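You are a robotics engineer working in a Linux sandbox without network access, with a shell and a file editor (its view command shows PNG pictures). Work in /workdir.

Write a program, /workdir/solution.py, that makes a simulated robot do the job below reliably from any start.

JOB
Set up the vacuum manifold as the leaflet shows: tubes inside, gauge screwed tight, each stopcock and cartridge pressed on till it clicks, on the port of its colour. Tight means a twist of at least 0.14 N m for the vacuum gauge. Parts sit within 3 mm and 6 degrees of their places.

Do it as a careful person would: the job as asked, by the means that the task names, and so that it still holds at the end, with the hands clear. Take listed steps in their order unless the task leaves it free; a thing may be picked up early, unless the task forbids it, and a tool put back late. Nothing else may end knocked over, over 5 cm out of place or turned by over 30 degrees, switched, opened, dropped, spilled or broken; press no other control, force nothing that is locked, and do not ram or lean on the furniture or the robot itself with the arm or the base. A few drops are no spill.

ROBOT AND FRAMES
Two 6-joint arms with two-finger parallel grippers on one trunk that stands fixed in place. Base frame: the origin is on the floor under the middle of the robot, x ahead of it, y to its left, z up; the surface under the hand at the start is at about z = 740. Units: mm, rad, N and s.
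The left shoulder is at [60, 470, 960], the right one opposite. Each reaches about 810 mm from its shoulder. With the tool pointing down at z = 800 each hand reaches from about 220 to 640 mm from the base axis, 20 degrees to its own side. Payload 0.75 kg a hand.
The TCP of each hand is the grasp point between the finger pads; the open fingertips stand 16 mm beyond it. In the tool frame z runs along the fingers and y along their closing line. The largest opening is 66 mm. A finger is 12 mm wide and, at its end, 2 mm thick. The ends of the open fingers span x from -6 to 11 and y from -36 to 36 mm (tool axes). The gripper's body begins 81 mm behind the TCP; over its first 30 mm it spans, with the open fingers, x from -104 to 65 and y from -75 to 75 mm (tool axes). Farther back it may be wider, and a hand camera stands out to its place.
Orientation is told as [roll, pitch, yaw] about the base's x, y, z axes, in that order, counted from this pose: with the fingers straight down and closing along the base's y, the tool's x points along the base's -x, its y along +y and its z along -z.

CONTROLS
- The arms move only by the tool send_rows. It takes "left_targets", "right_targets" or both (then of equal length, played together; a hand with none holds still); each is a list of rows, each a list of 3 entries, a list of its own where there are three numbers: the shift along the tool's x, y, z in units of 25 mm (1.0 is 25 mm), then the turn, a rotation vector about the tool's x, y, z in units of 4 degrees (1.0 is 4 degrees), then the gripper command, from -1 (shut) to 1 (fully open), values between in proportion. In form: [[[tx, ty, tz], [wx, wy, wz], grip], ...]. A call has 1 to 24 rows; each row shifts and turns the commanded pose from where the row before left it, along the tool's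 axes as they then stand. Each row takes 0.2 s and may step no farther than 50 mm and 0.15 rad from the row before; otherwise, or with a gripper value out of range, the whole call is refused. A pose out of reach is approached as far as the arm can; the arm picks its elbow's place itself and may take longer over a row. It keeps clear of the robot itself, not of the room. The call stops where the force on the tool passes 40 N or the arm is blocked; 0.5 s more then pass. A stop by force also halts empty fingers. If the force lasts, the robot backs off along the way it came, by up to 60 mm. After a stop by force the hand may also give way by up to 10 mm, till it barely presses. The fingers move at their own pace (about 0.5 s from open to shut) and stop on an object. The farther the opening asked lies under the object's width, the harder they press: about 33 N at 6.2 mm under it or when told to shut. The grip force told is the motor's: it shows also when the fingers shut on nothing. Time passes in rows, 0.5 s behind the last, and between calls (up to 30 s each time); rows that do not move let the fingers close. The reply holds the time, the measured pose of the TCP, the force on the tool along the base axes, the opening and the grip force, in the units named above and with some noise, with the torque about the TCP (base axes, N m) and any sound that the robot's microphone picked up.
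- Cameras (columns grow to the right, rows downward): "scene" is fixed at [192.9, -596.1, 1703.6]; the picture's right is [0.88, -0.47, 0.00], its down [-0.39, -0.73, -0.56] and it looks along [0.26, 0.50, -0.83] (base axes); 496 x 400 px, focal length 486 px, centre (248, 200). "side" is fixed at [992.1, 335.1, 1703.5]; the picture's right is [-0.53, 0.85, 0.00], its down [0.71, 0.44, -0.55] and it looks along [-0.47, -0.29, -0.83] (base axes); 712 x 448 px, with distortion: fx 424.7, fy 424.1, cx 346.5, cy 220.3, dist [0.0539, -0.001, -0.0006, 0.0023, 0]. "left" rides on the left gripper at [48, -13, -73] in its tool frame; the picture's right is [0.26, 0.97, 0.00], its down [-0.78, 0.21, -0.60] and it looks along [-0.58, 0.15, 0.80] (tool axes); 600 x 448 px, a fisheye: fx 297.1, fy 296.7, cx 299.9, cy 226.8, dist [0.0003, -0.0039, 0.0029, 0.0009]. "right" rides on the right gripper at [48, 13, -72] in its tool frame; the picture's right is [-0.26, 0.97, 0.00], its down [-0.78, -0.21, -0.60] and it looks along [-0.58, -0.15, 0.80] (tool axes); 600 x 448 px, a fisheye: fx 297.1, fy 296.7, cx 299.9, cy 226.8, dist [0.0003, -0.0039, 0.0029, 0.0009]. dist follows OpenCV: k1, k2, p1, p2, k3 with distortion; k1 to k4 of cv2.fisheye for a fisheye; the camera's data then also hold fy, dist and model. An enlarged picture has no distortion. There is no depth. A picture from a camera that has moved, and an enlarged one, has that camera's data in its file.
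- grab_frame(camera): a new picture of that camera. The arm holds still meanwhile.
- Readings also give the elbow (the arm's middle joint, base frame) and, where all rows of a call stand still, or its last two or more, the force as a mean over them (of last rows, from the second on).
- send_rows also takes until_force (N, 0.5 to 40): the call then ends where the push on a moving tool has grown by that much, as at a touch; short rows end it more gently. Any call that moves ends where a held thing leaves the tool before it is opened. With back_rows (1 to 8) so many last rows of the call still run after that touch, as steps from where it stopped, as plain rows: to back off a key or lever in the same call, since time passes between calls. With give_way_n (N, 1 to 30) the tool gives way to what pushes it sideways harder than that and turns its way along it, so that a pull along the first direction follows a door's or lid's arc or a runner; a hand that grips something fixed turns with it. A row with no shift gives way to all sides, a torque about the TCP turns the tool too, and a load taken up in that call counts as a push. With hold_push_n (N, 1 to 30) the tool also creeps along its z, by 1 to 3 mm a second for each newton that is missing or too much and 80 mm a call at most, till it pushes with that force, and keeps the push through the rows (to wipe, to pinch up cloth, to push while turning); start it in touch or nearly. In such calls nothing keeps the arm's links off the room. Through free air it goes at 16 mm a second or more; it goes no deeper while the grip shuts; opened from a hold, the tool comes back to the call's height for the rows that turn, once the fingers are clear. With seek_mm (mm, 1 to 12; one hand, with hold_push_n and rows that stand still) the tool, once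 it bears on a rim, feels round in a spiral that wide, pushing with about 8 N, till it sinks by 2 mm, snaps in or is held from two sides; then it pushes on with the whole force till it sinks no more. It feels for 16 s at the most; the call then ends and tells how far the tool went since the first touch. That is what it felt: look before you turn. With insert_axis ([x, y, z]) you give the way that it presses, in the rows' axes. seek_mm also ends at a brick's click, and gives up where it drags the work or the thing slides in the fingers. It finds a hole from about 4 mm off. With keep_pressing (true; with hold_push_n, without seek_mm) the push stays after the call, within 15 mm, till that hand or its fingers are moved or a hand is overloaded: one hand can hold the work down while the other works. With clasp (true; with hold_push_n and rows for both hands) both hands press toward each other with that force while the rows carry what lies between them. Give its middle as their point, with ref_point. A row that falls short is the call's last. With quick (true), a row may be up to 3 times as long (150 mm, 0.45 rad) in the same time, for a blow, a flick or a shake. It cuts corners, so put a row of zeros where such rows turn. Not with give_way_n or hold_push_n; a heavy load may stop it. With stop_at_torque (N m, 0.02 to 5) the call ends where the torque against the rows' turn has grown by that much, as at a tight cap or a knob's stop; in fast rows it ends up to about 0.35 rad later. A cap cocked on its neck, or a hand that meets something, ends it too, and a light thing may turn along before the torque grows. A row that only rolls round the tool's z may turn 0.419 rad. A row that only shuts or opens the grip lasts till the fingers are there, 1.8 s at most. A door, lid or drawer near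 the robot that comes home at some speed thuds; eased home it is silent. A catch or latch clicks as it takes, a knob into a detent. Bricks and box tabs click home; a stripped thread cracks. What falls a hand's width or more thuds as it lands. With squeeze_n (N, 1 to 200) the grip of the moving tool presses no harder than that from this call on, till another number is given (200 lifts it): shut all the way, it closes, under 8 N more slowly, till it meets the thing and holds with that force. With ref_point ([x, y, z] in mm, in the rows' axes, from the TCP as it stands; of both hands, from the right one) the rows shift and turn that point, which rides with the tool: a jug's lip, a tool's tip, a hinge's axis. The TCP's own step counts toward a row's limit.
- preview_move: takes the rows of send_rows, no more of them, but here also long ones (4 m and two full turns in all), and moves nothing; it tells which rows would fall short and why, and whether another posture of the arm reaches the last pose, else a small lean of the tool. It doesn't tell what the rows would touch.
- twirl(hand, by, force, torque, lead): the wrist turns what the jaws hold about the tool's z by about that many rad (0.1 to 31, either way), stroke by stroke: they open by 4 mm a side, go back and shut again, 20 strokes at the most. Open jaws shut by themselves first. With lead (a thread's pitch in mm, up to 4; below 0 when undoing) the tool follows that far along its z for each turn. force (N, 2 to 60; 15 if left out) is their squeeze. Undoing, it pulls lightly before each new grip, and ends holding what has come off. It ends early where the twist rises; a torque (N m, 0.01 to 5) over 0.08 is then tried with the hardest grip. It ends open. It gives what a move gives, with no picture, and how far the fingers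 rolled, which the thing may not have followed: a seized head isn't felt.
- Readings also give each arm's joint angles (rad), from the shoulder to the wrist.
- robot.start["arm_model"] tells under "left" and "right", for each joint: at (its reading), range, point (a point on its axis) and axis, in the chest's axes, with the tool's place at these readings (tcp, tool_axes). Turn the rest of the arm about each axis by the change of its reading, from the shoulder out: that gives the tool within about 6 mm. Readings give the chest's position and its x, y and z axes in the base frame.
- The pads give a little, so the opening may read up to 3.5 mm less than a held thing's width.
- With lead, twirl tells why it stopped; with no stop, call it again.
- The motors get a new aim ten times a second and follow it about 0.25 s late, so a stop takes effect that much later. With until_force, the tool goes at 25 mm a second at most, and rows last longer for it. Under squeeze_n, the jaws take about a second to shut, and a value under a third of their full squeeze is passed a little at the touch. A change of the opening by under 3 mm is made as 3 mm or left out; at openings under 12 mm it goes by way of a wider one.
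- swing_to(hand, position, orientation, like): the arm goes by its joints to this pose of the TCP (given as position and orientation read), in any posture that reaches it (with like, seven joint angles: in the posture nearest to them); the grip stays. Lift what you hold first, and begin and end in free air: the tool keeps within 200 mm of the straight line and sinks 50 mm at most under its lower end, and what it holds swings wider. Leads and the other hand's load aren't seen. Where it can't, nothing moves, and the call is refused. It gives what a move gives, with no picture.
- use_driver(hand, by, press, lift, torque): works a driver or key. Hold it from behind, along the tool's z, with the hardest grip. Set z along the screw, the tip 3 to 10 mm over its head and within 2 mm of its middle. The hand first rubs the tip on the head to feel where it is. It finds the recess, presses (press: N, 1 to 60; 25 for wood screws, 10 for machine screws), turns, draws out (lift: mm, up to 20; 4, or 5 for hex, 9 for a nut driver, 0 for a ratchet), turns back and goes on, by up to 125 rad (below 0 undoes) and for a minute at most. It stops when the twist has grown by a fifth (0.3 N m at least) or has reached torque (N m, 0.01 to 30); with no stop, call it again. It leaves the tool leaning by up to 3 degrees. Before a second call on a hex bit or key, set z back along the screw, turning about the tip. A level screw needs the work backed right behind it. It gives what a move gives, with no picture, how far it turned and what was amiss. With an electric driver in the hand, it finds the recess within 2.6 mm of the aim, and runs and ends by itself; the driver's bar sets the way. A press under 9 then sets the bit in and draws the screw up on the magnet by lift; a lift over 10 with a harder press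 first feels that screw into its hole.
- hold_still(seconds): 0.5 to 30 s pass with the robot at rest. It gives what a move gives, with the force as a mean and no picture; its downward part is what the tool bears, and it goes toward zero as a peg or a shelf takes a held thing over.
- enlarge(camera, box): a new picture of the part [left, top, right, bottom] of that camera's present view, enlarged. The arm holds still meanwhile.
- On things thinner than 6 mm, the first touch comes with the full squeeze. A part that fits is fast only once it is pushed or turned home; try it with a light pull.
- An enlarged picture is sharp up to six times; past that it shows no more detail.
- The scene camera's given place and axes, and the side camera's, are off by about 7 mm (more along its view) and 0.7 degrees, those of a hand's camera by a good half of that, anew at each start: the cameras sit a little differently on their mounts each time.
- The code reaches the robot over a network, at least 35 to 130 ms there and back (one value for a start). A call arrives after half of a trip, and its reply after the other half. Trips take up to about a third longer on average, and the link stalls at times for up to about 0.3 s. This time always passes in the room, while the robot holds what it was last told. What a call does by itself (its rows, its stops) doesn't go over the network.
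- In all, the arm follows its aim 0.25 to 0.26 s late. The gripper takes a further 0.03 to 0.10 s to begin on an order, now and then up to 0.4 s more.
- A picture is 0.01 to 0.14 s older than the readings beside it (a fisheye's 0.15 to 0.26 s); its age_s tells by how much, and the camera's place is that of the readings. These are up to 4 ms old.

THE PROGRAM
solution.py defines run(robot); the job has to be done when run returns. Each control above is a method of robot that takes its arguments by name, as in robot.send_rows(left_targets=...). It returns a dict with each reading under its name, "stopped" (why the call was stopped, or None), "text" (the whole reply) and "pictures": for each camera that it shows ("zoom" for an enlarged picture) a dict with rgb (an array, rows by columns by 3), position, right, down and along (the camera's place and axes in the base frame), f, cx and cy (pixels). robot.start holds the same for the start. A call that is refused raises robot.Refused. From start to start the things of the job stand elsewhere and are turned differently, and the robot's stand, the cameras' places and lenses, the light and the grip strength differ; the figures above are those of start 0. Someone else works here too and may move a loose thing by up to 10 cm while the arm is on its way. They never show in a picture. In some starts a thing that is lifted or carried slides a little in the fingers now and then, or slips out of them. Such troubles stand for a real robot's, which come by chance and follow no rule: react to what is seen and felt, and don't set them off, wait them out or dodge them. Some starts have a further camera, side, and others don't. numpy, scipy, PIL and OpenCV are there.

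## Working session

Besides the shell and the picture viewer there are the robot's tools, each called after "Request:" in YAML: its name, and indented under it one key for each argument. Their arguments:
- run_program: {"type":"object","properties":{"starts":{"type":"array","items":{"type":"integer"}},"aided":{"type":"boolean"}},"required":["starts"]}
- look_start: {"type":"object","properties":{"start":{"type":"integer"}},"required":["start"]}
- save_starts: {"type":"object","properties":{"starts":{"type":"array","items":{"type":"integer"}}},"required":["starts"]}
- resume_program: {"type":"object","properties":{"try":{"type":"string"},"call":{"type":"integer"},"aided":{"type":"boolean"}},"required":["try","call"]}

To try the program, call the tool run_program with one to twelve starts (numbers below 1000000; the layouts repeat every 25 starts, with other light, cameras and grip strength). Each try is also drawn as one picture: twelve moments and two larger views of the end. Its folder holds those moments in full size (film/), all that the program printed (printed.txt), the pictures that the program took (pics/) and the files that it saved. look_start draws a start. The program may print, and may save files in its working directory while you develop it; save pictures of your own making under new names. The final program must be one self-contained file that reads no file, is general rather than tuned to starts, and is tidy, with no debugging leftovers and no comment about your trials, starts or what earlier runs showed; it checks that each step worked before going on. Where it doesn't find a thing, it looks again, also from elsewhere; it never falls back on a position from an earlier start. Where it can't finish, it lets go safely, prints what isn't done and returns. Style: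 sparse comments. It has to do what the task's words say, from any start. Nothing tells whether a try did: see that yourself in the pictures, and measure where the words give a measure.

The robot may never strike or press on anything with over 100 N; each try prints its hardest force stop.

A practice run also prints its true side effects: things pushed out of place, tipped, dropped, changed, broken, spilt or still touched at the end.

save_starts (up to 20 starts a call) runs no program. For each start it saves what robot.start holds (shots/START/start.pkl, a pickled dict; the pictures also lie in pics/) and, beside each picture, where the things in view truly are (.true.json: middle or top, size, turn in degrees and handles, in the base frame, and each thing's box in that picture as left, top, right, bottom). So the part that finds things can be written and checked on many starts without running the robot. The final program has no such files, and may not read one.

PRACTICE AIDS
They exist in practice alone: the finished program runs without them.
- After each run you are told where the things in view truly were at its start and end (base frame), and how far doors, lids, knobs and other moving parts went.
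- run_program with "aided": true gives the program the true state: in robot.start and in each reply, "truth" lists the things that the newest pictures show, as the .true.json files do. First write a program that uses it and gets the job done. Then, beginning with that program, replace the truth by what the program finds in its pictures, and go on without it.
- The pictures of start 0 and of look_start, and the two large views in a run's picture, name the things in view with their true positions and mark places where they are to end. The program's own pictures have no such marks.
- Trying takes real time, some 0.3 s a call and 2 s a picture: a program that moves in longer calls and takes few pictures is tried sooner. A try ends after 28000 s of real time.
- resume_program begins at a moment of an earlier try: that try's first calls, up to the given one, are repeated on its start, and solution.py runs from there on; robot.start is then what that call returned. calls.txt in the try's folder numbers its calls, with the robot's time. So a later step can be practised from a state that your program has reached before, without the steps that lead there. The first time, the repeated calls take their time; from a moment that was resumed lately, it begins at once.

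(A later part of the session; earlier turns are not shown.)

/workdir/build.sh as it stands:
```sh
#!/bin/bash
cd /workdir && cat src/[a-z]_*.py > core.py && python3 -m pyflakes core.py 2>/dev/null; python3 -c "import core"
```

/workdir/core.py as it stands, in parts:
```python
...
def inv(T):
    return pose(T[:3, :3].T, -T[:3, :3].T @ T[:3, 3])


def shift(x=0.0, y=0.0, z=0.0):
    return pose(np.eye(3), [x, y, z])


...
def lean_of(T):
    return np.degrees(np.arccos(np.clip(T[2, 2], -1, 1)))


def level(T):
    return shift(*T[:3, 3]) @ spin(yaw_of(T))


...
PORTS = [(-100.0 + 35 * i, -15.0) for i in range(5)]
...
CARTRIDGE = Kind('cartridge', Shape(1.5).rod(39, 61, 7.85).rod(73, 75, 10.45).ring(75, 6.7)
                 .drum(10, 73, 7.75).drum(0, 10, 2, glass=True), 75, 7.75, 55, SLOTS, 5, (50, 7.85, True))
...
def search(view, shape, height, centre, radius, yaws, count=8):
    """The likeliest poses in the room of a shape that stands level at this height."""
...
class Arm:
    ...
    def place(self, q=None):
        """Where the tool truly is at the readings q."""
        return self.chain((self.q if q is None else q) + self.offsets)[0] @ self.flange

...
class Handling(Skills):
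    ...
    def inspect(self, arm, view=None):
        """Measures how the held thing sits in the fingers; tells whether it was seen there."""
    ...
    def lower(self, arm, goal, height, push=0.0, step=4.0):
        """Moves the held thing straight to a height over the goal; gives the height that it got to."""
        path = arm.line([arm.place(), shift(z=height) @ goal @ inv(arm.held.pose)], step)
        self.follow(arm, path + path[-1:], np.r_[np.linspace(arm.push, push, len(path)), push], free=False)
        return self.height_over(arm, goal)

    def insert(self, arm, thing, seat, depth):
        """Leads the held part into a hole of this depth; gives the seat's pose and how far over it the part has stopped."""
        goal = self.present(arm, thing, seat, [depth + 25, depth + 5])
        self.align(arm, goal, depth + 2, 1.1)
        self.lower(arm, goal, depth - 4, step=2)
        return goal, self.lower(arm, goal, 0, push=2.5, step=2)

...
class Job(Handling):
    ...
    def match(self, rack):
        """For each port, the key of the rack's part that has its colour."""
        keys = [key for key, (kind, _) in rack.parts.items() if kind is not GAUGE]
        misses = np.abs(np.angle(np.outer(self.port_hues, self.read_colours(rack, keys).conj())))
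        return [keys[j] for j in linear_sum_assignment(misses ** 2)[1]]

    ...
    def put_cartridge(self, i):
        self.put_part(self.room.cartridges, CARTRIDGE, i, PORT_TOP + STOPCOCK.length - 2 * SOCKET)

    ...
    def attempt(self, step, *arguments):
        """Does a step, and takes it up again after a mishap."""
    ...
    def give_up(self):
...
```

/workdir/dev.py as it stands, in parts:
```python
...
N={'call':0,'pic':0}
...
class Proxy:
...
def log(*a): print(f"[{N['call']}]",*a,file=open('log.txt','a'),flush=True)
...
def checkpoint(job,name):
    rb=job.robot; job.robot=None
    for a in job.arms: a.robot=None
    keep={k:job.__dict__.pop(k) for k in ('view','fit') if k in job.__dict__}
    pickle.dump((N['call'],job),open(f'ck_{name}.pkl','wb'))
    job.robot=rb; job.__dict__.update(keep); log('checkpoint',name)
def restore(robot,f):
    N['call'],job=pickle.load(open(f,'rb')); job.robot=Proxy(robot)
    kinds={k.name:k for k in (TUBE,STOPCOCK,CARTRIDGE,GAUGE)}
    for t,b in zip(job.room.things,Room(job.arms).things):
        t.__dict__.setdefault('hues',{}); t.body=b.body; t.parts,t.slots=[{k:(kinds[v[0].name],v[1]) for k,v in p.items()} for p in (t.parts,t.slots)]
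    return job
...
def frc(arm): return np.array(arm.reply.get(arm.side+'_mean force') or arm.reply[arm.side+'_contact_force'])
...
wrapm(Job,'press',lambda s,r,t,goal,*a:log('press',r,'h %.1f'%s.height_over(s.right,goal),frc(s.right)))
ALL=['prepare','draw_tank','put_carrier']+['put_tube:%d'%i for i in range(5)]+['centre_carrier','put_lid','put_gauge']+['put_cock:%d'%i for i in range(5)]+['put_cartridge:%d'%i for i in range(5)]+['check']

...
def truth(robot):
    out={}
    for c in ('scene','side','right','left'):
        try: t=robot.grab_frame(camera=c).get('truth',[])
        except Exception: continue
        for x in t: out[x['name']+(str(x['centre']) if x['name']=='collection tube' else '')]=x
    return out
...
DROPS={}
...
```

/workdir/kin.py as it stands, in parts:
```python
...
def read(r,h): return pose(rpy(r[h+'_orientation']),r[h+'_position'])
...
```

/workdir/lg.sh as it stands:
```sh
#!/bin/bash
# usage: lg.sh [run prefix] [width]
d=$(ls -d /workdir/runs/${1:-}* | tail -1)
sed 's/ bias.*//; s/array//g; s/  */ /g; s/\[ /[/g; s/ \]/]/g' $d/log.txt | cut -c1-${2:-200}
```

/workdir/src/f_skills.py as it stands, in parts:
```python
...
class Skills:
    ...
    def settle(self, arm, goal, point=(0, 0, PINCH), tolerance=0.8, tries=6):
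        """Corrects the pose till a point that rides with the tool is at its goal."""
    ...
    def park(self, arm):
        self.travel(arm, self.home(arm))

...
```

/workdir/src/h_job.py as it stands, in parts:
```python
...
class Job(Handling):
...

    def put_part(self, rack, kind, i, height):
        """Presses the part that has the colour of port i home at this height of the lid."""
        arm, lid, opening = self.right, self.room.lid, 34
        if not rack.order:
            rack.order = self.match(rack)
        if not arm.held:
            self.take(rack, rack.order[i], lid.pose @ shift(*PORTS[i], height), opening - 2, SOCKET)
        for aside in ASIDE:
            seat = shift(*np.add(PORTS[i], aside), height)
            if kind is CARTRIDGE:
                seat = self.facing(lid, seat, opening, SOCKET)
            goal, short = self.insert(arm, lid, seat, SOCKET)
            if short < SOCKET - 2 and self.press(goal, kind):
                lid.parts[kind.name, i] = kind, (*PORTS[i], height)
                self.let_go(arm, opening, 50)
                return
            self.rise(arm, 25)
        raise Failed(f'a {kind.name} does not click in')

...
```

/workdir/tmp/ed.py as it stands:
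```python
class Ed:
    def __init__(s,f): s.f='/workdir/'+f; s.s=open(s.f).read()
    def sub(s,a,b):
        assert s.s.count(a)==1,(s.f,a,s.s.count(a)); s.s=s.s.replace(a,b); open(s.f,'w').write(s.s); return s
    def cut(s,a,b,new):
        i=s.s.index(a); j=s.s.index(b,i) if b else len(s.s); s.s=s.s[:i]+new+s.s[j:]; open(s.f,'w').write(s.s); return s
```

```bash
cd /workdir && cat > tmp/jstat.py <<'E'
import glob,re,sys,numpy as np
for pre in sys.argv[1:]:
  for f in sorted(glob.glob(f'runs/{pre}*/log.txt')):
    J={}
    for l in open(f):
        m=re.search(r'judge ([a-z ]+)(\[[^\]]*\])? \[([^\]]*)\] ([\d.]+)',l)
        if m: J.setdefault(m[1].strip(),[]).append((np.array(m[3].split(),float),float(m[4])))
    if 'manifold lid' not in J: continue
    lid=J['manifold lid'][0][0]; car=J.get('tube carrier',[(np.zeros(3),0)])[0][0]
    cs=[v[0] for k,v in J.items() if 'cartridge' in k]
    print(f[5:16],'lid',lid[:2].round(1),'car',car[:2].round(1),'cart rel lid',[round(float(np.linalg.norm((d-lid)[:2])),1) for d,a in cs],'tilt',[int(a) for d,a in cs],'tubes max %.1f'%max([np.linalg.norm(d[:2]) for d,a in J.get('collection tube',[(np.zeros(3),0)])]),[int(a) for d,a in J.get('collection tube',[])])
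E
python3 tmp/jstat.py 030 035; ./lg.sh 035_start82 150 | grep "lower to 0 \|press" | tail -10
```

```text
030_start28 lid [-283.9  204.6] car [-342.9  -13.1] cart rel lid [837.8, 685.1, 812.2, 700.0] tilt [0, 0, 0, 0] tubes max 428.2 [0, 0, 0, 0, 0]
030_start34 lid [1.7 1.5] car [1.3 0.6] cart rel lid [0.1, 1.0, 0.5, 0.9, 0.7] tilt [0, 0, 0, 2, 3] tubes max 2.4 [0, 0, 0, 0, 0]
030_start35 lid [1. 1.] car [1. 0.] cart rel lid [516.1, 399.0, 490.9, 404.5, 356.7] tilt [0, 0, 0, 0, 0] tubes max 1.4 [0, 0]
030_start36 lid [ 1. -1.] car [ 1. -1.] cart rel lid [0.0, 0.0, 0.0, 0.0, 1.0] tilt [0, 0, 0, 0, 1] tubes max 2.0 [0, 0, 0, 0, 0]
030_start37 lid [-1.   0.3] car [0. 0.] cart rel lid [0.9, 0.5, 1.8, 0.1, 0.5] tilt [0, 0, 2, 0, 0] tubes max 1.4 [0, 0, 0, 0, 0]
030_start50 lid [ 0.9 -0.4] car [0.4 0.9] cart rel lid [0.4, 0.6, 0.3, 0.5, 0.9] tilt [0, 0, 0, 0, 2] tubes max 1.2 [0, 0, 0, 0, 0]
030_start51 lid [-1.2 -0.7] car [0. 0.] cart rel lid [0.7, 0.3, 0.2, 0.3] tilt [0, 0, 0, 0] tubes max 1.1 [0, 0, 0, 0, 0]
030_start52 lid [-1.   0.3] car [0. 0.] cart rel lid [563.3, 425.1, 532.0, 426.8, 360.5] tilt [0, 0, 0, 0, 0] tubes max 1.5 [0]
030_start53 lid [-0.3 -0.9] car [-0.3 -0.9] cart rel lid [1.3, 0.8, 1.3, 0.8] tilt [0, 0, 2, 0] tubes max 2.8 [0, 0, 0, 0]
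030_start54 lid [ 0.7 -1.2] car [1.2 0.7] cart rel lid [0.9, 1.0, 0.3, 1.3, 0.5] tilt [0, 0, 0, 1, 1] tubes max 2.5 [0, 0, 0, 0, 0]
035_start59 lid [ 1.5 -1.7] car [0.4 0.9] cart rel lid [1.3, 0.8, 0.9, 0.3, 1.0] tilt [0, 0, 0, 0, 1] tubes max 2.4 [0, 0, 0, 0, 0]
035_start76 lid [ 1.7 -1.5] car [0. 0.] cart rel lid [0.4, 0.7, 0.9, 0.8, 0.6] tilt [0, 0, 0, 0, 0] tubes max 0.6 [0, 0, 0, 0, 0]
035_start77 lid [ 1.  -0.2] car [0.2 1. ] cart rel lid [1.2, 1.0, 0.1, 0.4, 0.1] tilt [0, 0, 0, 0, 0] tubes max 2.1 [0, 0, 0, 0, 0]
035_start78 lid [0.3 0.9] car [0. 0.] cart rel lid [0.4, 0.4, 0.4, 1.8, 0.6] tilt [0, 0, 0, 2, 0] tubes max 1.7 [0, 0, 0, 0, 0]
035_start79 lid [ 1.6 -1.5] car [0. 0.] cart rel lid [1.4, 0.7, 0.7, 0.1, 0.6] tilt [0, 0, 0, 0, 0] tubes max 0.9 [0, 0, 0, 0, 0]
035_start80 lid [ 1. -1.] car [0. 0.] cart rel lid [0.6, 0.4, 0.4, 0.9, 0.7] tilt [0, 0, 0, 1, 0] tubes max 1.7 [0, 0, 0, 0, 0]
035_start81 lid [1. 1.] car [0. 0.] cart rel lid [0.0, 0.0, 0.0, 1.0] tilt [0, 0, 0, 2] tubes max 1.0 [0, 0, 0, 0, 0]
035_start82 lid [-1. -1.] car [ 0. -1.] cart rel lid [0.0, 0.0, 1.0, 1.0, 2.2] tilt [0, 0, 2, 1, 3] tubes max 1.4 [0, 0, 0, 0, 0]
035_start83 lid [-1.1 -0.9] car [1.1 0.9] cart rel lid [0.4, 0.3, 1.2, 0.7, 0.4] tilt [0, 0, 2, 0, 1] tubes max 2.5 [0, 0, 0, 0, 0]
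035_start85 lid [ 0. -1.] car [0. 1.] cart rel lid [1.0, 1.0, 0.0, 0.0, 0.0] tilt [0, 0, 0, 0, 0] tubes max 2.2 [0, 0, 0, 0, 0]
[486] lower to 0 push 2.5 got [-2.5 0.6 4.7] [0.1 0.6 -0.1] F [1. 3.3 3.9] gap 15.8
[487] press True h -0.5 [-3.9 -10.9 -4.5]
[510] lower to 0 push 2.5 got [-2.5 -0.2 5.2] [-0.1 0.6 -0.1] F [-5.5 -9.8 0.1] gap 15.3
[511] press True h -0.3 [2.8 10.2 4.5]
[537] lower to 0 push 2.5 got [-1.3 1.3 5.] [0.5 0.5 -0.3] F [-0.6 0.5 5.3] gap 16.2
[538] press True h 0.6 [-1.4 -3.6 -1.4]
[561] lower to 0 push 2.5 got [-1. 1.1 5.4] [0.3 0.4 -0.] F [0.6 -1.2 5.] gap 15.6
[562] press True h -0.1 [-0.2 -0.9 -0.9]
[584] lower to 0 push 2.5 got [-1.1 2.4 4.2] [0.9 0.4 0.] F [1.5 3.4 6.2] gap 15.5
[585] press True h -0.6 [-2.4 -1.7 -3.5]
```

```bash
cd /workdir && python3 - <<'E'
import json,glob,re
for run,names in (('035_start82',('green cartridge','blue cartridge','purple cartridge')),('035_start78',('blue cartridge',)),('035_start83',('green cartridge',)),('030_start34',('blue cartridge','purple cartridge'))):
    T=[json.loads(l) for l in open(f'runs/{run}/truth.txt')]
    press=[int(re.match(r'\[(\d+)',l)[1]) for l in open(f'runs/{run}/log.txt') if ' press ' in l][-5:]
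    print(run,press)
    for n in names:
        print('  ',n,[(c,x['tilt'],[int(v) for v in x['centre']]) for c,t in T for x in t if x['name']==n and x['centre'][2]>900][:9])
E
for s in 035_start78 035_start83 030_start34; do ./lg.sh $s 150 | grep "lower to 0 \|press" | tail -10 | cut -c1-90 | paste - - | sed 's/lower to 0 push 2.5//'; done
```

```text
035_start82 [487, 511, 538, 562, 585]
   green cartridge [(528, 1, [276, 39, 967]), (529, 1, [276, 39, 967]), (531, 0, [274, 38, 947]), (532, 0, [273, 38, 947]), (544, 3, [273, 38, 933]), (547, 3, [273, 38, 933]), (551, 3, [273, 38, 933]), (554, 3, [274, 38, 933]), (555, 3, [274, 38, 933])]
   blue cartridge [(554, 0, [276, 3, 969]), (555, 0, [276, 3, 969]), (557, 0, [276, 2, 947]), (558, 0, [276, 2, 947]), (568, 2, [276, 3, 933]), (571, 2, [276, 3, 933]), (575, 2, [276, 3, 933]), (577, 2, [276, 3, 933]), (578, 2, [276, 3, 933])]
   purple cartridge [(598, 3, [273, -29, 933]), (599, 3, [273, -29, 933])]
035_start78 [476, 498, 525, 550, 573]
   blue cartridge [(540, 0, [337, 5, 968]), (541, 0, [337, 5, 967]), (543, 0, [336, 5, 945]), (544, 0, [336, 5, 945]), (556, 3, [340, 4, 933]), (559, 3, [340, 4, 933]), (564, 3, [340, 4, 933]), (566, 3, [340, 4, 933]), (567, 3, [340, 4, 933])]
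035_start83 [521, 547, 571, 594, 618]
   green cartridge [(562, 1, [290, 45, 968]), (563, 1, [290, 45, 968]), (565, 1, [287, 44, 948]), (566, 1, [287, 44, 948]), (577, 3, [287, 46, 933]), (580, 3, [287, 46, 933]), (583, 3, [287, 46, 933]), (586, 3, [287, 46, 933]), (587, 3, [287, 46, 933])]
030_start34 [488, 511, 537, 562, 586]
   blue cartridge [(554, 0, [323, 20, 966]), (555, 0, [323, 20, 966]), (557, 0, [322, 21, 948]), (558, 0, [322, 21, 948]), (568, 3, [326, 18, 933]), (571, 3, [326, 18, 933]), (576, 3, [326, 18, 933]), (578, 2, [326, 18, 933]), (579, 2, [326, 18, 933])]
   purple cartridge [(599, 3, [339, -14, 933]), (600, 3, [339, -14, 933])]
[475]  got [-2.2 0.6 5.3] [0. 0.6 -0.2] F [0.8 0.4 3.5] gap 15.9	[476] press True h 0.1 [6. 14.5 4.3]
[497]  got [1.3 1.4 4.6] [0.5 -0.4 -0.1] F [3.1 5.6 6.6] gap 14.8	[498] press True h -0.2 [3.5 5.8 1.2]
[524]  got [0.3 0.4 4.3] [0.3 -0.2 0.] F [-1.1 0. 3.8] gap 14.5	[525] press True h -0.2 [3.7 8. 3.8]
[549]  got [-1.4 1. 4.2] [0.4 0.4 -0.] F [-2.5 -1.7 4.] gap 15.8	[550] press True h -0.8 [1.5 3.8 0.1]
[572]  got [0.2 1.5 2.7] [0.6 0. 0.1] F [-2.5 -2.2 2.7] gap 15.4	[573] press True h -0.4 [-0.7 -0.2 -0.3]
[520]  got [-0.9 0.6 4.8] [-0.2 0.4 -0.1] F [-4.8 -13.8 0.7] gap 16.3	[521] press True h -1.3 [0.9 -0.6 -0.5]
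[546]  got [1.7 1.5 4.5] [0.4 -0.4 -0.1] F [0.6 0.2 3.4] gap 14.8	[547] press True h -0.1 [2.5 6.4 0.4]
[570]  got [-0.9 0.6 4.3] [0.4 0.2 0.1] F [4.8 11.5 10.7] gap 14.8	[571] press True h -1.0 [1.9 5.6 1.7]
[593]  got [-1.4 1.5 4.5] [0.4 0.3 -0.1] F [1.2 3.4 6.5] gap 15.6	[594] press True h -1.0 [-1.1 0.3 -0.6]
[617]  got [0.2 1.7 3.8] [0.6 -0.1 -0.1] F [-1. -3. 4.6] gap 15.2	[618] press True h -0.9 [3.1 7.2 4.4]
[487]  got [0.4 0.1 5.5] [0.1 0.1 -0.2] F [-8. -16.2 -3.6] gap 15.6	[488] press True h -0.0 [2.3 7.4 2.1]
[510]  got [-2.3 -0.2 4.2] [-0.3 0.6 -0.2] F [-2.4 -1. 3.2] gap 15.6	[511] press True h 0.1 [-1.5 -2.8 -2.5]
[536]  got [-1.3 1.7 3.7] [0.8 0.5 -0.] F [3.2 3.8 5.9] gap 15.6	[537] press True h -0.3 [3.4 5.8 2.3]
[561]  got [-1.7 1.4 4.1] [0.4 0.3 0.2] F [3.2 2.5 4.9] gap 15.9	[562] press True h -0.4 [2.4 2.2 0.3]
[585]  got [-1.4 1. 4.2] [0.3 0.2 -0.] F [1.5 0.7 7.1] gap 15.1	[586] press True h -0.3 [7.3 9.3 4.2]
```

```bash
cd /workdir && cat > solution.py <<'E'
import sys; sys.path.insert(0,'/workdir')
from dev import *
def tr(job,tag):
    t=truth(job.robot); arm=job.right
    s=''
    if arm.held:
        T=arm.place()@arm.held.pose; s='axis %s tip %s'%(np.degrees(T[:2,2]),T[:3,3])
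    print(tag,[(v['tilt'],v['centre']) for k,v in t.items() if k in('purple cartridge','manifold lid')],s,frc(arm))
def run(robot):
    job=restore(robot,'/workdir/runs/035_start82/ck_put_cartridge3.pkl'); arm=job.right
    _p=job.press
    def press(goal,kind):
        job.inspect(arm); tr(job,'before')
        r=_p(goal,kind); job.inspect(arm); tr(job,'clicked')
        for d in ((0,0),(2,0),(0,2),(-2,0),(0,0)):
            T=arm.place()@arm.held.pose
            g=shift(*d)@level(T)@inv(arm.held.pose)
            job.settle(arm,g,tolerance=0.6,tries=3); job.inspect(arm); tr(job,str(d))
        return r
    job.press=press
    job.put_cartridge(4); job.park(arm); tr(job,'end')
E
```

```text
(no output)
```

Request:
resume_program:
  try: "035_start82"
  call: 565
  aided: true

```text
start 82: the program ran to its end; ended at 1217 s after 74 calls; force stops 0; side effects: none; picture: runs/036_start82/film.png
truly, at the start (base frame, mm): manifold tank middle [456.0, 4.0, 793.0], turned -95.0 degrees; tube carrier middle [379.0, 297.0, 786.0], turned -68.0 degrees; manifold lid middle [635.0, 360.0, 763.0], turned -90.0 degrees; collection tube middle [650.0, -185.0, 787.0], turned -88.0 degrees; collection tube middle [651.0, -225.0, 787.0], turned -88.0 degrees; collection tube middle [653.0, -265.0, 787.0], turned -88.0 degrees; collection tube middle [654.0, -305.0, 787.0], turned -88.0 degrees; collection tube middle [655.0, -345.0, 787.0], turned -88.0 degrees; red stopcock middle [374.0, -249.0, 764.0], turned -64.0 degrees; red cartridge middle [562.0, -377.0, 782.0], turned -95.0 degrees; yellow stopcock middle [409.0, -321.0, 764.0], turned -64.0 degrees; yellow cartridge middle [574.0, -258.0, 782.0], turned -95.0 degrees; green stopcock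 middle [338.0, -178.0, 764.0], turned -64.0 degrees; green cartridge middle [559.0, -417.0, 782.0], turned -95.0 degrees; blue stopcock middle [356.0, -213.0, 764.0], turned -64.0 degrees; blue cartridge middle [566.0, -337.0, 782.0], turned -95.0 degrees
truly, at the end (base frame, mm): manifold tank middle [291.0, 9.0, 793.0], turned -90.0 degrees; tube carrier middle [290.0, 9.0, 794.0], turned -91.0 degrees; manifold lid middle [290.0, 8.0, 855.0], turned -90.0 degrees; collection tube middle [277.0, 75.0, 794.0], turned -21.0 degrees; collection tube middle [277.0, 110.0, 794.0], turned -11.0 degrees; red stopcock middle [275.0, 106.0, 887.0], turned -91.0 degrees; red cartridge middle [275.0, 108.0, 933.0], turned -110.0 degrees; yellow stopcock middle [275.0, 71.0, 887.0], turned -92.0 degrees; yellow cartridge middle [275.0, 73.0, 933.0], turned -98.0 degrees; green stopcock middle [275.0, 36.0, 887.0], turned -91.0 degrees; green cartridge middle [274.0, 38.0, 933.0], turned -60.0 degrees; blue stopcock middle [275.0, 1.0, 887.0], turned -91.0 degrees; blue cartridge middle [276.0, 3.0, 933.0], turned -60.0 degrees; purple stopcock middle [275.0, -34.0, 887.0], turned -92.0 degrees; purple cartridge middle [275.0, -32.0, 933.0], turned -43.0 degrees; vacuum gauge middle [275.0, -92.0, 891.0], turned 124.0 degrees
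before [(0, [290.0, 8.0, 855.0]), (1, [276.0, -31.0, 937.0])] axis [0.8 1. ] tip [283.6 -31.8 899.6] [ 1.8  5.9 10.1]
clicked [(0, [290.0, 8.0, 855.0]), (0, [275.0, -32.0, 933.0])] axis [-0.  -0.2] tip [284.  -31.8 895.3] [-0.3 -0.3  0.3]
(0, 0) [(0, [290.0, 8.0, 855.0]), (0, [275.0, -32.0, 933.0])] axis [-0.  -0.2] tip [284.  -31.8 895.3] [-0.3 -0.3  0.3]
(2, 0) [(0, [291.0, 8.0, 855.0]), (1, [277.0, -32.0, 933.0])] axis [0.5 0.2] tip [284.7 -31.7 895. ] [3.3 9.4 2.7]
(0, 2) [(0, [291.0, 8.0, 855.0]), (1, [276.0, -31.0, 933.0])] axis [0.7 1.2] tip [284.4 -31.5 895.1] [-0.7 -3.6 -1.8]
(-2, 0) [(0, [291.0, 8.0, 855.0]), (1, [275.0, -32.0, 933.0])] axis [-0.5 -0.5] tip [283.9 -31.2 895.2] [ 6.3 11.3  3.6]
(0, 0) [(0, [290.0, 8.0, 855.0]), (0, [275.0, -32.0, 933.0])] axis [-0.2 -0.3] tip [283.5 -31.4 895.4] [-4.6 -9.  -0.6]
end [(0, [290.0, 8.0, 855.0]), (0, [275.0, -32.0, 933.0])]  [9.9 2.6 0.7]
```

```bash
cd /workdir && PYTHONPATH=tmp python3 - <<'E'
from ed import Ed
e=Ed('src/h_job.py')
e.sub('''    def put_part(self, rack, kind, i, height):''','''    def straighten(self):
        """A cartridge has some play in its socket: sets it upright before it is let go."""
        arm = self.right
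        for _ in range(3):
            if not self.inspect(arm) or lean_of(arm.place() @ arm.held.pose) < 1.1:
                return
            with suppress(Stopped):
                self.lower(arm, level(arm.place() @ arm.held.pose), 0, push=1, step=1)

    def put_part(self, rack, kind, i, height):''')
e.sub('''                lid.parts[kind.name, i] = kind, (*PORTS[i], height)
''','''                lid.parts[kind.name, i] = kind, (*PORTS[i], height)
                if kind is CARTRIDGE:
                    self.straighten()
''')
E
./build.sh; python3 - <<'E'
import json,glob,re,numpy as np
for f in sorted(glob.glob('runs/0*/truth.txt')):
    if f<'runs/026': continue
    d=f[:-9]; L=open(d+'log.txt').read()
    st=[(int(a),b) for a,b in re.findall(r'\[(\d+)\] ===== (\S+)',L)]
    if not st or st[0][1]!='prepare': continue
    last={}; ev=[]
    for l in open(f):
        c,t=json.loads(l)
        for x in t:
            n=x['name']
            if n in('manifold tank','tube carrier','manifold lid','valve holder','cartridge holder','green stopcock','green cartridge') and x['centre'][2]<800:
                p=np.array(x['centre'])
                if n in last and np.linalg.norm(p-last[n][1])>20:
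                    a=[b for k,b in st if k<=last[n][0]][-1]; b=[b for k,b in st if k<=c][-1]
                    own=(n=='manifold tank' and 'draw_tank' in (a,b) and p[0]<last[n][1][0]-60) or (n=='tube carrier' and x['centre'][2]>790)
                    if not own: ev.append('%s %d-%d %s..%s %s'%(n,last[n][0],c,a,b,(p-last[n][1])[:2]))
                last[n]=(c,p)
    if ev: print(d[5:-1],'; '.join(ev)[:230])
E
```

```text
026_start3 green stopcock 378-381 put_cock:2..put_cock:2 [-1. -1.]
026_start7 green stopcock 348-351 put_cock:2..put_cock:2 [-1. -1.]
026_start8 manifold lid 222-225 put_lid..put_lid [-56. -79.]
026_start9 manifold lid 265-268 put_lid..put_lid [-72.   8.]; green stopcock 419-424 put_cock:2..put_cock:2 [0. 2.]
029_start2 green stopcock 381-384 put_cock:2..put_cock:2 [0. 0.]
029_start26 green stopcock 390-393 put_cock:2..put_cock:2 [-1.  1.]
029_start27 green stopcock 423-426 put_cock:2..put_cock:2 [1. 1.]
029_start28 tube carrier 61-64 put_carrier..put_carrier [-3. 54.]
029_start29 green stopcock 377-380 put_cock:2..put_cock:2 [-3.  1.]
029_start31 green stopcock 398-402 put_cock:2..put_cock:2 [-3.  0.]
029_start32 tube carrier 34-37 prepare..draw_tank [15. 89.]; green stopcock 406-410 put_cock:2..put_cock:2 [-1.  1.]
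029_start33 manifold tank 48-64 draw_tank..draw_tank [-51.   9.]; green stopcock 403-409 put_cock:2..put_cock:2 [ 2. -1.]
029_start34 green stopcock 409-413 put_cock:2..put_cock:2 [0. 2.]
029_start6 manifold tank 34-37 prepare..draw_tank [ 57. -28.]
030_start34 green stopcock 396-399 put_cock:2..put_cock:2 [-1.  0.]
030_start36 manifold tank 34-37 prepare..draw_tank [97. 11.]
030_start37 green stopcock 365-368 put_cock:2..put_cock:2 [-1.  1.]
030_start50 green stopcock 406-409 put_cock:2..put_cock:2 [-1.  2.]
030_start51 green stopcock 368-371 put_cock:2..put_cock:2 [-1.  0.]
030_start53 green stopcock 374-377 put_cock:2..put_cock:2 [-1. -1.]
030_start54 green stopcock 366-369 put_cock:2..put_cock:2 [-2.  1.]
034_start61 manifold tank 34-37 prepare..draw_tank [ 85. -19.]; tube carrier 74-87 put_carrier..put_carrier [  4. -35.]
034_start62 manifold lid 165-178 put_lid..put_lid [ -86. -186.]
034_start75 tube carrier 62-74 put_carrier..put_carrier [ 55. -93.]
035_start59 green stopcock 401-406 put_cock:2..put_cock:2 [-1. -1.]
035_start76 green stopcock 375-379 put_cock:2..put_cock:2 [ 1. -1.]
035_start77 green stopcock 391-395 put_cock:2..put_cock:2 [0. 1.]
035_start78 green stopcock 383-386 put_cock:2..put_cock:2 [-1.  0.]
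035_start79 green stopcock 376-379 put_cock:2..put_cock:2 [-1.  1.]
035_start81 green stopcock 448-453 put_cock:2..put_cock:2 [-1. -1.]
035_start82 green stopcock 384-388 put_cock:2..put_cock:2 [1. 0.]
035_start83 manifold tank 72-83 draw_tank..put_carrier [-11. -17.]; green stopcock 421-425 put_cock:2..put_cock:2 [1. 0.]
```

```bash
cd /workdir && cat > solution.py <<'E'
import sys; sys.path.insert(0,'/workdir')
from dev import *
def run(robot):
    job=Job(Proxy(robot))
    rng=np.random.default_rng(int(abs(robot.start['left_position'][1])*10))
    for k in ('tube','gauge','stopcock','cartridge'): DROPS[k]=[int(rng.integers(6,17))]
    log(DROPS); N['aided']=False
    for n in ['prepare','draw_tank','put_carrier','put_tube:0','put_lid','put_gauge','put_cock:0','put_cartridge:0']:
        log('=====',n); p=n.split(':')
        try: job.attempt(getattr(job,p[0]),*map(int,p[1:])); checkpoint(job,n.replace(':',''))
        except Exception as e:
            log(traceback.format_exc()); print('AT',n,N['call'],repr(e)); job.give_up(); job.room.part=None
            if n=='put_cock:0': break
    print('end',N['call'])
E
cp solution.py tmp/dropsol.py
```

```text
(no output)
```

Request:
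run_program:
  starts: [84,86,87,100,101,102]

```text
start 84: the program ran to its end; ended at 1422 s after 438 calls; force stops 0; side effects: none; picture: runs/037_start84/film.png
truly, at the start (base frame, mm): manifold tank middle [497.0, 49.0, 793.0], turned -71.0 degrees; tube carrier middle [441.0, 332.0, 786.0], turned -88.0 degrees; manifold lid middle [621.0, 379.0, 763.0], turned -88.0 degrees; collection tube middle [682.0, -249.0, 787.0], turned -78.0 degrees; collection tube middle [690.0, -288.0, 787.0], turned -78.0 degrees; collection tube middle [699.0, -327.0, 787.0], turned -78.0 degrees; collection tube middle [707.0, -366.0, 787.0], turned -78.0 degrees; collection tube middle [716.0, -405.0, 787.0], turned -78.0 degrees; red stopcock middle [371.0, -274.0, 764.0], turned -69.0 degrees; red cartridge middle [593.0, -343.0, 782.0], turned -98.0 degrees; yellow stopcock middle [400.0, -348.0, 764.0], turned -69.0 degrees; yellow cartridge middle [609.0, -224.0, 782.0], turned -98.0 degrees; green stopcock middle [342.0, -199.0, 764.0], turned -69.0 degrees; green cartridge middle [588.0, -383.0, 782.0], turned -98.0 degrees; blue stopcock middle [357.0, -236.0, 764.0], turned -69.0 degrees; blue cartridge middle [598.0, -303.0, 782.0], turned -98.0 degrees
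truly, at the end (base frame, mm): manifold tank middle [337.0, 28.0, 793.0], turned -69.0 degrees; tube carrier middle [334.0, 28.0, 794.0], turned -69.0 degrees; manifold lid middle [336.0, 28.0, 855.0], turned -69.0 degrees; collection tube middle [682.0, -248.0, 787.0], turned -77.0 degrees; collection tube middle [691.0, -288.0, 787.0], turned -77.0 degrees; collection tube middle [699.0, -327.0, 787.0], turned -77.0 degrees; collection tube middle [708.0, -366.0, 787.0], turned -77.0 degrees; collection tube middle [717.0, -405.0, 787.0], turned -78.0 degrees; red stopcock middle [287.0, 115.0, 887.0], turned -70.0 degrees; red cartridge middle [514.0, -343.0, 749.0], turned 87.0 degrees; yellow stopcock middle [399.0, -348.0, 764.0], turned -69.0 degrees; yellow cartridge middle [609.0, -224.0, 782.0], turned -98.0 degrees; green stopcock middle [341.0, -199.0, 764.0], turned -69.0 degrees; green cartridge middle [588.0, -383.0, 782.0], turned -98.0 degrees; blue stopcock middle [356.0, -236.0, 764.0], turned -69.0 degrees; blue cartridge middle [598.0, -303.0, 782.0], turned -98.0 degrees
Trying again: test drop
Trying again: the fallen tube is out of reach
Trying again: the fallen tube is out of reach
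Trying again: the fallen tube is out of reach
AT put_tube:0 183 Failed('the fallen tube is out of reach')
Trying again: test drop
Trying again: test drop
Trying again: the fallen stopcock is out of reach
Trying again: test drop
Trying again: the fallen cartridge is out of reach
Trying again: the fallen cartridge is out of reach
Trying again: the fallen cartridge is out of reach
AT put_cartridge:0 434 Failed('the fallen cartridge is out of reach')
end 438

start 86: the program ran to its end; ended at 1572 s after 460 calls; force stops 0; side effects: none; picture: runs/037_start86/film.png
truly, at the start (base frame, mm): manifold tank middle [458.0, 19.0, 793.0], turned -92.0 degrees; tube carrier middle [450.0, 383.0, 786.0], turned -117.0 degrees; manifold lid middle [635.0, 360.0, 763.0], turned -90.0 degrees; collection tube middle [626.0, -219.0, 787.0], turned -87.0 degrees; collection tube middle [627.0, -259.0, 787.0], turned -87.0 degrees; collection tube middle [629.0, -299.0, 787.0], turned -87.0 degrees; collection tube middle [631.0, -339.0, 787.0], turned -87.0 degrees; collection tube middle [633.0, -379.0, 787.0], turned -87.0 degrees; red stopcock middle [419.0, -236.0, 764.0], turned -89.0 degrees; red cartridge middle [559.0, -293.0, 782.0], turned -87.0 degrees; yellow stopcock middle [420.0, -316.0, 764.0], turned -89.0 degrees; yellow cartridge middle [554.0, -173.0, 782.0], turned -87.0 degrees; green stopcock middle [418.0, -156.0, 764.0], turned -89.0 degrees; green cartridge middle [561.0, -333.0, 782.0], turned -87.0 degrees; blue stopcock middle [419.0, -196.0, 764.0], turned -89.0 degrees; blue cartridge middle [557.0, -253.0, 782.0], turned -87.0 degrees
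truly, at the end (base frame, mm): manifold tank middle [305.0, 8.0, 793.0], turned -90.0 degrees; tube carrier middle [302.0, 7.0, 794.0], turned -90.0 degrees; manifold lid middle [305.0, 8.0, 855.0], turned -90.0 degrees; collection tube middle [625.0, -219.0, 787.0], turned -88.0 degrees; collection tube middle [627.0, -259.0, 787.0], turned -88.0 degrees; collection tube middle [628.0, -299.0, 787.0], turned -88.0 degrees; collection tube middle [630.0, -339.0, 787.0], turned -88.0 degrees; collection tube middle [632.0, -379.0, 787.0], turned -86.0 degrees; red stopcock middle [469.0, -246.0, 746.0], turned -118.0 degrees; red cartridge middle [559.0, -293.0, 782.0], turned -87.0 degrees; yellow stopcock middle [418.0, -316.0, 764.0], turned -89.0 degrees; yellow cartridge middle [554.0, -173.0, 782.0], turned -87.0 degrees; green stopcock middle [416.0, -157.0, 764.0], turned -89.0 degrees; green cartridge middle [561.0, -333.0, 782.0], turned -87.0 degrees; blue stopcock middle [417.0, -197.0, 764.0], turned -89.0 degrees; blue cartridge middle [557.0, -253.0, 782.0], turned -87.0 degrees
Trying again: test drop
Trying again: the fallen tube is out of reach
Trying again: the fallen tube is out of reach
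Trying again: the tube is not found after its fall
AT put_tube:0 285 Failed('the fallen tube is out of reach')
Trying again: test drop
Trying again: test drop
Trying again: the fallen stopcock is out of reach
Trying again: the fallen stopcock is out of reach
Trying again: the fallen stopcock is out of reach
AT put_cock:0 456 Failed('the fallen stopcock is out of reach')
end 460

start 87: the program ran to its end; ended at 3264 s after 963 calls; force stops 0; side effects: none; picture: runs/037_start87/film.png
truly, at the start (base frame, mm): manifold tank middle [479.0, 62.0, 793.0], turned -100.0 degrees; tube carrier middle [445.0, 390.0, 786.0], turned -69.0 degrees; manifold lid middle [630.0, 371.0, 763.0], turned -91.0 degrees; collection tube middle [661.0, -169.0, 787.0], turned -88.0 degrees; collection tube middle [662.0, -209.0, 787.0], turned -88.0 degrees; collection tube middle [664.0, -249.0, 787.0], turned -88.0 degrees; collection tube middle [666.0, -289.0, 787.0], turned -88.0 degrees; collection tube middle [667.0, -329.0, 787.0], turned -88.0 degrees; red stopcock middle [393.0, -216.0, 764.0], turned -86.0 degrees; red cartridge middle [556.0, -273.0, 782.0], turned -98.0 degrees; yellow stopcock middle [399.0, -296.0, 764.0], turned -86.0 degrees; yellow cartridge middle [572.0, -154.0, 782.0], turned -98.0 degrees; green stopcock middle [388.0, -136.0, 764.0], turned -86.0 degrees; green cartridge middle [551.0, -312.0, 782.0], turned -98.0 degrees; blue stopcock middle [390.0, -176.0, 764.0], turned -86.0 degrees; blue cartridge middle [562.0, -233.0, 782.0], turned -98.0 degrees
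truly, at the end (base frame, mm): manifold tank middle [326.0, 44.0, 793.0], turned -74.0 degrees; tube carrier middle [325.0, 41.0, 794.0], turned -74.0 degrees; manifold lid middle [326.0, 44.0, 855.0], turned -75.0 degrees; collection tube middle [661.0, -169.0, 787.0], turned -88.0 degrees; collection tube middle [662.0, -209.0, 787.0], turned -88.0 degrees; collection tube middle [664.0, -249.0, 787.0], turned -88.0 degrees; collection tube middle [665.0, -289.0, 787.0], turned -88.0 degrees; collection tube middle [666.0, -329.0, 788.0], turned -72.0 degrees; red stopcock middle [408.0, -231.0, 762.0], turned -47.0 degrees; red cartridge middle [556.0, -273.0, 782.0], turned -98.0 degrees; yellow stopcock middle [394.0, -297.0, 764.0], turned -88.0 degrees; yellow cartridge middle [572.0, -154.0, 782.0], turned -98.0 degrees; green stopcock middle [385.0, -138.0, 764.0], turned -87.0 degrees; green cartridge middle [551.0, -312.0, 782.0], turned -98.0 degrees; blue stopcock middle [386.0, -177.0, 764.0], turned -89.0 degrees; blue cartridge middle [562.0, -233.0, 782.0], turned -98.0 degrees
Trying again: test drop
Trying again: the tube is not found after its fall
Trying again: the tube is not found after its fall
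Trying again: the tube is not found after its fall
AT put_tube:0 469 Failed('the fallen tube is out of reach')
Trying again: test drop
Trying again: test drop
Trying again: the fallen stopcock is out of reach
Trying again: a stopcock could not be taken
Trying again: a stopcock could not be taken
AT put_cock:0 958 Failed('a stopcock could not be taken')
end 963

start 100: the program ran to its end; ended at 1251 s after 442 calls; force stops 0; side effects: none; picture: runs/037_start100/film.png
truly, at the start (base frame, mm): manifold tank middle [463.0, 67.0, 793.0], turned -68.0 degrees; tube carrier middle [404.0, 356.0, 786.0], turned -118.0 degrees; manifold lid middle [621.0, 362.0, 763.0], turned -88.0 degrees; collection tube middle [682.0, -258.0, 787.0], turned -104.0 degrees; collection tube middle [672.0, -297.0, 787.0], turned -104.0 degrees; collection tube middle [663.0, -336.0, 787.0], turned -104.0 degrees; collection tube middle [653.0, -375.0, 787.0], turned -104.0 degrees; collection tube middle [643.0, -414.0, 787.0], turned -104.0 degrees; red stopcock middle [357.0, -212.0, 764.0], turned -98.0 degrees; red cartridge middle [558.0, -243.0, 782.0], turned -89.0 degrees; yellow stopcock middle [346.0, -292.0, 764.0], turned -98.0 degrees; yellow cartridge middle [556.0, -123.0, 782.0], turned -89.0 degrees; green stopcock middle [368.0, -133.0, 764.0], turned -98.0 degrees; green cartridge middle [558.0, -283.0, 782.0], turned -89.0 degrees; blue stopcock middle [362.0, -173.0, 764.0], turned -98.0 degrees; blue cartridge middle [557.0, -203.0, 782.0], turned -89.0 degrees
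truly, at the end (base frame, mm): manifold tank middle [348.0, 60.0, 793.0], turned -65.0 degrees; tube carrier middle [346.0, 60.0, 794.0], turned -65.0 degrees; manifold lid middle [349.0, 59.0, 855.0], turned -65.0 degrees; collection tube middle [682.0, -258.0, 787.0], turned -104.0 degrees; collection tube middle [672.0, -297.0, 787.0], turned -104.0 degrees; collection tube middle [662.0, -336.0, 787.0], turned -104.0 degrees; collection tube middle [653.0, -375.0, 787.0], turned -104.0 degrees; collection tube middle [643.0, -414.0, 787.0], turned -103.0 degrees; red stopcock middle [421.0, -240.0, 747.0], turned -114.0 degrees; red cartridge middle [558.0, -243.0, 782.0], turned -89.0 degrees; yellow stopcock middle [345.0, -292.0, 764.0], turned -98.0 degrees; yellow cartridge middle [556.0, -123.0, 782.0], turned -89.0 degrees; green stopcock middle [367.0, -133.0, 764.0], turned -98.0 degrees; green cartridge middle [558.0, -283.0, 782.0], turned -89.0 degrees; blue stopcock middle [362.0, -173.0, 764.0], turned -98.0 degrees; blue cartridge middle [557.0, -203.0, 782.0], turned -89.0 degrees
Trying again: test drop
Trying again: the fallen tube is out of reach
Trying again: the fallen tube is out of reach
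Trying again: the fallen tube is out of reach
AT put_tube:0 156 Failed('the fallen tube is out of reach')
Trying again: test drop
Trying again: the stopcock rack is not seen past the gauge
Trying again: the stopcock rack is not seen past the gauge
Trying again: the stopcock rack is not seen past the gauge
AT put_gauge 385 Failed('the stopcock rack is not seen past the gauge')
Trying again: test drop
Trying again: the fallen stopcock is out of reach
Trying again: the fallen stopcock is out of reach
Trying again: the fallen stopcock is out of reach
AT put_cock:0 438 Failed('the fallen stopcock is out of reach')
end 442

start 101: the program ran to its end; ended at 1408 s after 491 calls; force stops 0; side effects: none; picture: runs/037_start101/film.png
truly, at the start (base frame, mm): manifold tank middle [452.0, 61.0, 793.0], turned -76.0 degrees; tube carrier middle [382.0, 381.0, 786.0], turned -72.0 degrees; manifold lid middle [626.0, 384.0, 763.0], turned -88.0 degrees; collection tube middle [651.0, -254.0, 787.0], turned -80.0 degrees; collection tube middle [658.0, -294.0, 787.0], turned -80.0 degrees; collection tube middle [664.0, -333.0, 787.0], turned -80.0 degrees; collection tube middle [671.0, -372.0, 787.0], turned -80.0 degrees; collection tube middle [678.0, -412.0, 787.0], turned -80.0 degrees; red stopcock middle [339.0, -247.0, 764.0], turned -73.0 degrees; red cartridge middle [578.0, -275.0, 782.0], turned -86.0 degrees; yellow stopcock middle [363.0, -323.0, 764.0], turned -73.0 degrees; yellow cartridge middle [569.0, -155.0, 782.0], turned -86.0 degrees; green stopcock middle [315.0, -171.0, 764.0], turned -73.0 degrees; green cartridge middle [581.0, -315.0, 782.0], turned -86.0 degrees; blue stopcock middle [327.0, -209.0, 764.0],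 turned -73.0 degrees; blue cartridge middle [575.0, -235.0, 782.0], turned -86.0 degrees
truly, at the end (base frame, mm): manifold tank middle [333.0, 24.0, 793.0], turned -75.0 degrees; tube carrier middle [332.0, 21.0, 794.0], turned -75.0 degrees; manifold lid middle [333.0, 24.0, 855.0], turned -75.0 degrees; collection tube middle [651.0, -254.0, 787.0], turned -80.0 degrees; collection tube middle [657.0, -294.0, 787.0], turned -80.0 degrees; collection tube middle [664.0, -333.0, 787.0], turned -80.0 degrees; collection tube middle [671.0, -373.0, 787.0], turned -80.0 degrees; collection tube middle [678.0, -412.0, 787.0], turned -81.0 degrees; red stopcock middle [293.0, 115.0, 887.0], turned -76.0 degrees; red cartridge middle [293.0, 117.0, 933.0], turned -127.0 degrees; yellow stopcock middle [362.0, -323.0, 764.0], turned -73.0 degrees; yellow cartridge middle [569.0, -155.0, 782.0], turned -86.0 degrees; green stopcock middle [315.0, -170.0, 764.0], turned -73.0 degrees; green cartridge middle [581.0, -315.0, 782.0], turned -86.0 degrees; blue stopcock middle [326.0, -209.0, 764.0], turned -73.0 degrees; blue cartridge middle [575.0, -235.0, 782.0], turned -86.0 degrees
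Trying again: test drop
Trying again: the fallen tube is out of reach
Trying again: the fallen tube is out of reach
Trying again: the fallen tube is out of reach
AT put_tube:0 213 Failed('the fallen tube is out of reach')
Trying again: test drop
Trying again: test drop
Trying again: test drop
end 491

start 102: the program ran to its end; ended at 3921 s after 1245 calls; force stops 3, the hardest at 40 N; side effects: none; picture: runs/037_start102/film.png
truly, at the start (base frame, mm): manifold tank middle [473.0, 26.0, 793.0], turned -81.0 degrees; tube carrier middle [389.0, 352.0, 786.0], turned -68.0 degrees; manifold lid middle [635.0, 360.0, 763.0], turned -90.0 degrees; collection tube middle [690.0, -227.0, 787.0], turned -101.0 degrees; collection tube middle [682.0, -266.0, 787.0], turned -101.0 degrees; collection tube middle [674.0, -306.0, 787.0], turned -101.0 degrees; collection tube middle [666.0, -345.0, 787.0], turned -101.0 degrees; collection tube middle [658.0, -384.0, 787.0], turned -101.0 degrees; red stopcock middle [396.0, -243.0, 764.0], turned -79.0 degrees; red cartridge middle [575.0, -374.0, 782.0], turned -85.0 degrees; yellow stopcock middle [411.0, -321.0, 764.0], turned -79.0 degrees; yellow cartridge middle [566.0, -255.0, 782.0], turned -85.0 degrees; green stopcock middle [381.0, -164.0, 764.0], turned -79.0 degrees; green cartridge middle [579.0, -414.0, 782.0], turned -85.0 degrees; blue stopcock middle [388.0, -204.0, 764.0], turned -79.0 degrees; blue cartridge middle [572.0, -334.0, 782.0], turned -85.0 degrees
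truly, at the end (base frame, mm): manifold tank middle [338.0, 21.0, 793.0], turned -75.0 degrees; tube carrier middle [335.0, 19.0, 794.0], turned -75.0 degrees; manifold lid middle [338.0, 21.0, 855.0], turned -74.0 degrees; collection tube middle [690.0, -227.0, 787.0], turned -101.0 degrees; collection tube middle [682.0, -266.0, 787.0], turned -101.0 degrees; collection tube middle [674.0, -306.0, 787.0], turned -101.0 degrees; collection tube middle [666.0, -345.0, 787.0], turned -101.0 degrees; collection tube middle [659.0, -384.0, 787.0], turned -88.0 degrees; red stopcock middle [448.0, -263.0, 747.0], turned 168.0 degrees; red cartridge middle [575.0, -374.0, 782.0], turned -85.0 degrees; yellow stopcock middle [410.0, -321.0, 764.0], turned -78.0 degrees; yellow cartridge middle [566.0, -255.0, 782.0], turned -85.0 degrees; green stopcock middle [378.0, -165.0, 764.0], turned -78.0 degrees; green cartridge middle [579.0, -414.0, 782.0], turned -85.0 degrees; blue stopcock middle [386.0, -204.0, 764.0], turned -78.0 degrees; blue cartridge middle [572.0, -334.0, 782.0], turned -85.0 degrees
Trying again: test drop
Trying again: the fallen tube is out of reach
Trying again: the fallen tube is out of reach
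Trying again: the tube is not found after its fall
AT put_tube:0 324 Failed('the fallen tube is out of reach')
Trying again: test drop
Trying again: the gauge has slipped out of the fingers
Trying again: the gauge is not found after its fall
Trying again: the gauge is not found after its fall
AT put_gauge 690 Failed('the gauge is not found after its fall')
Trying again: test drop
Trying again: a stopcock does not click in
Trying again: a stopcock does not click in
Trying again: a stopcock does not click in
AT put_cock:0 1228 Failed('a stopcock does not click in')
end 1245
```

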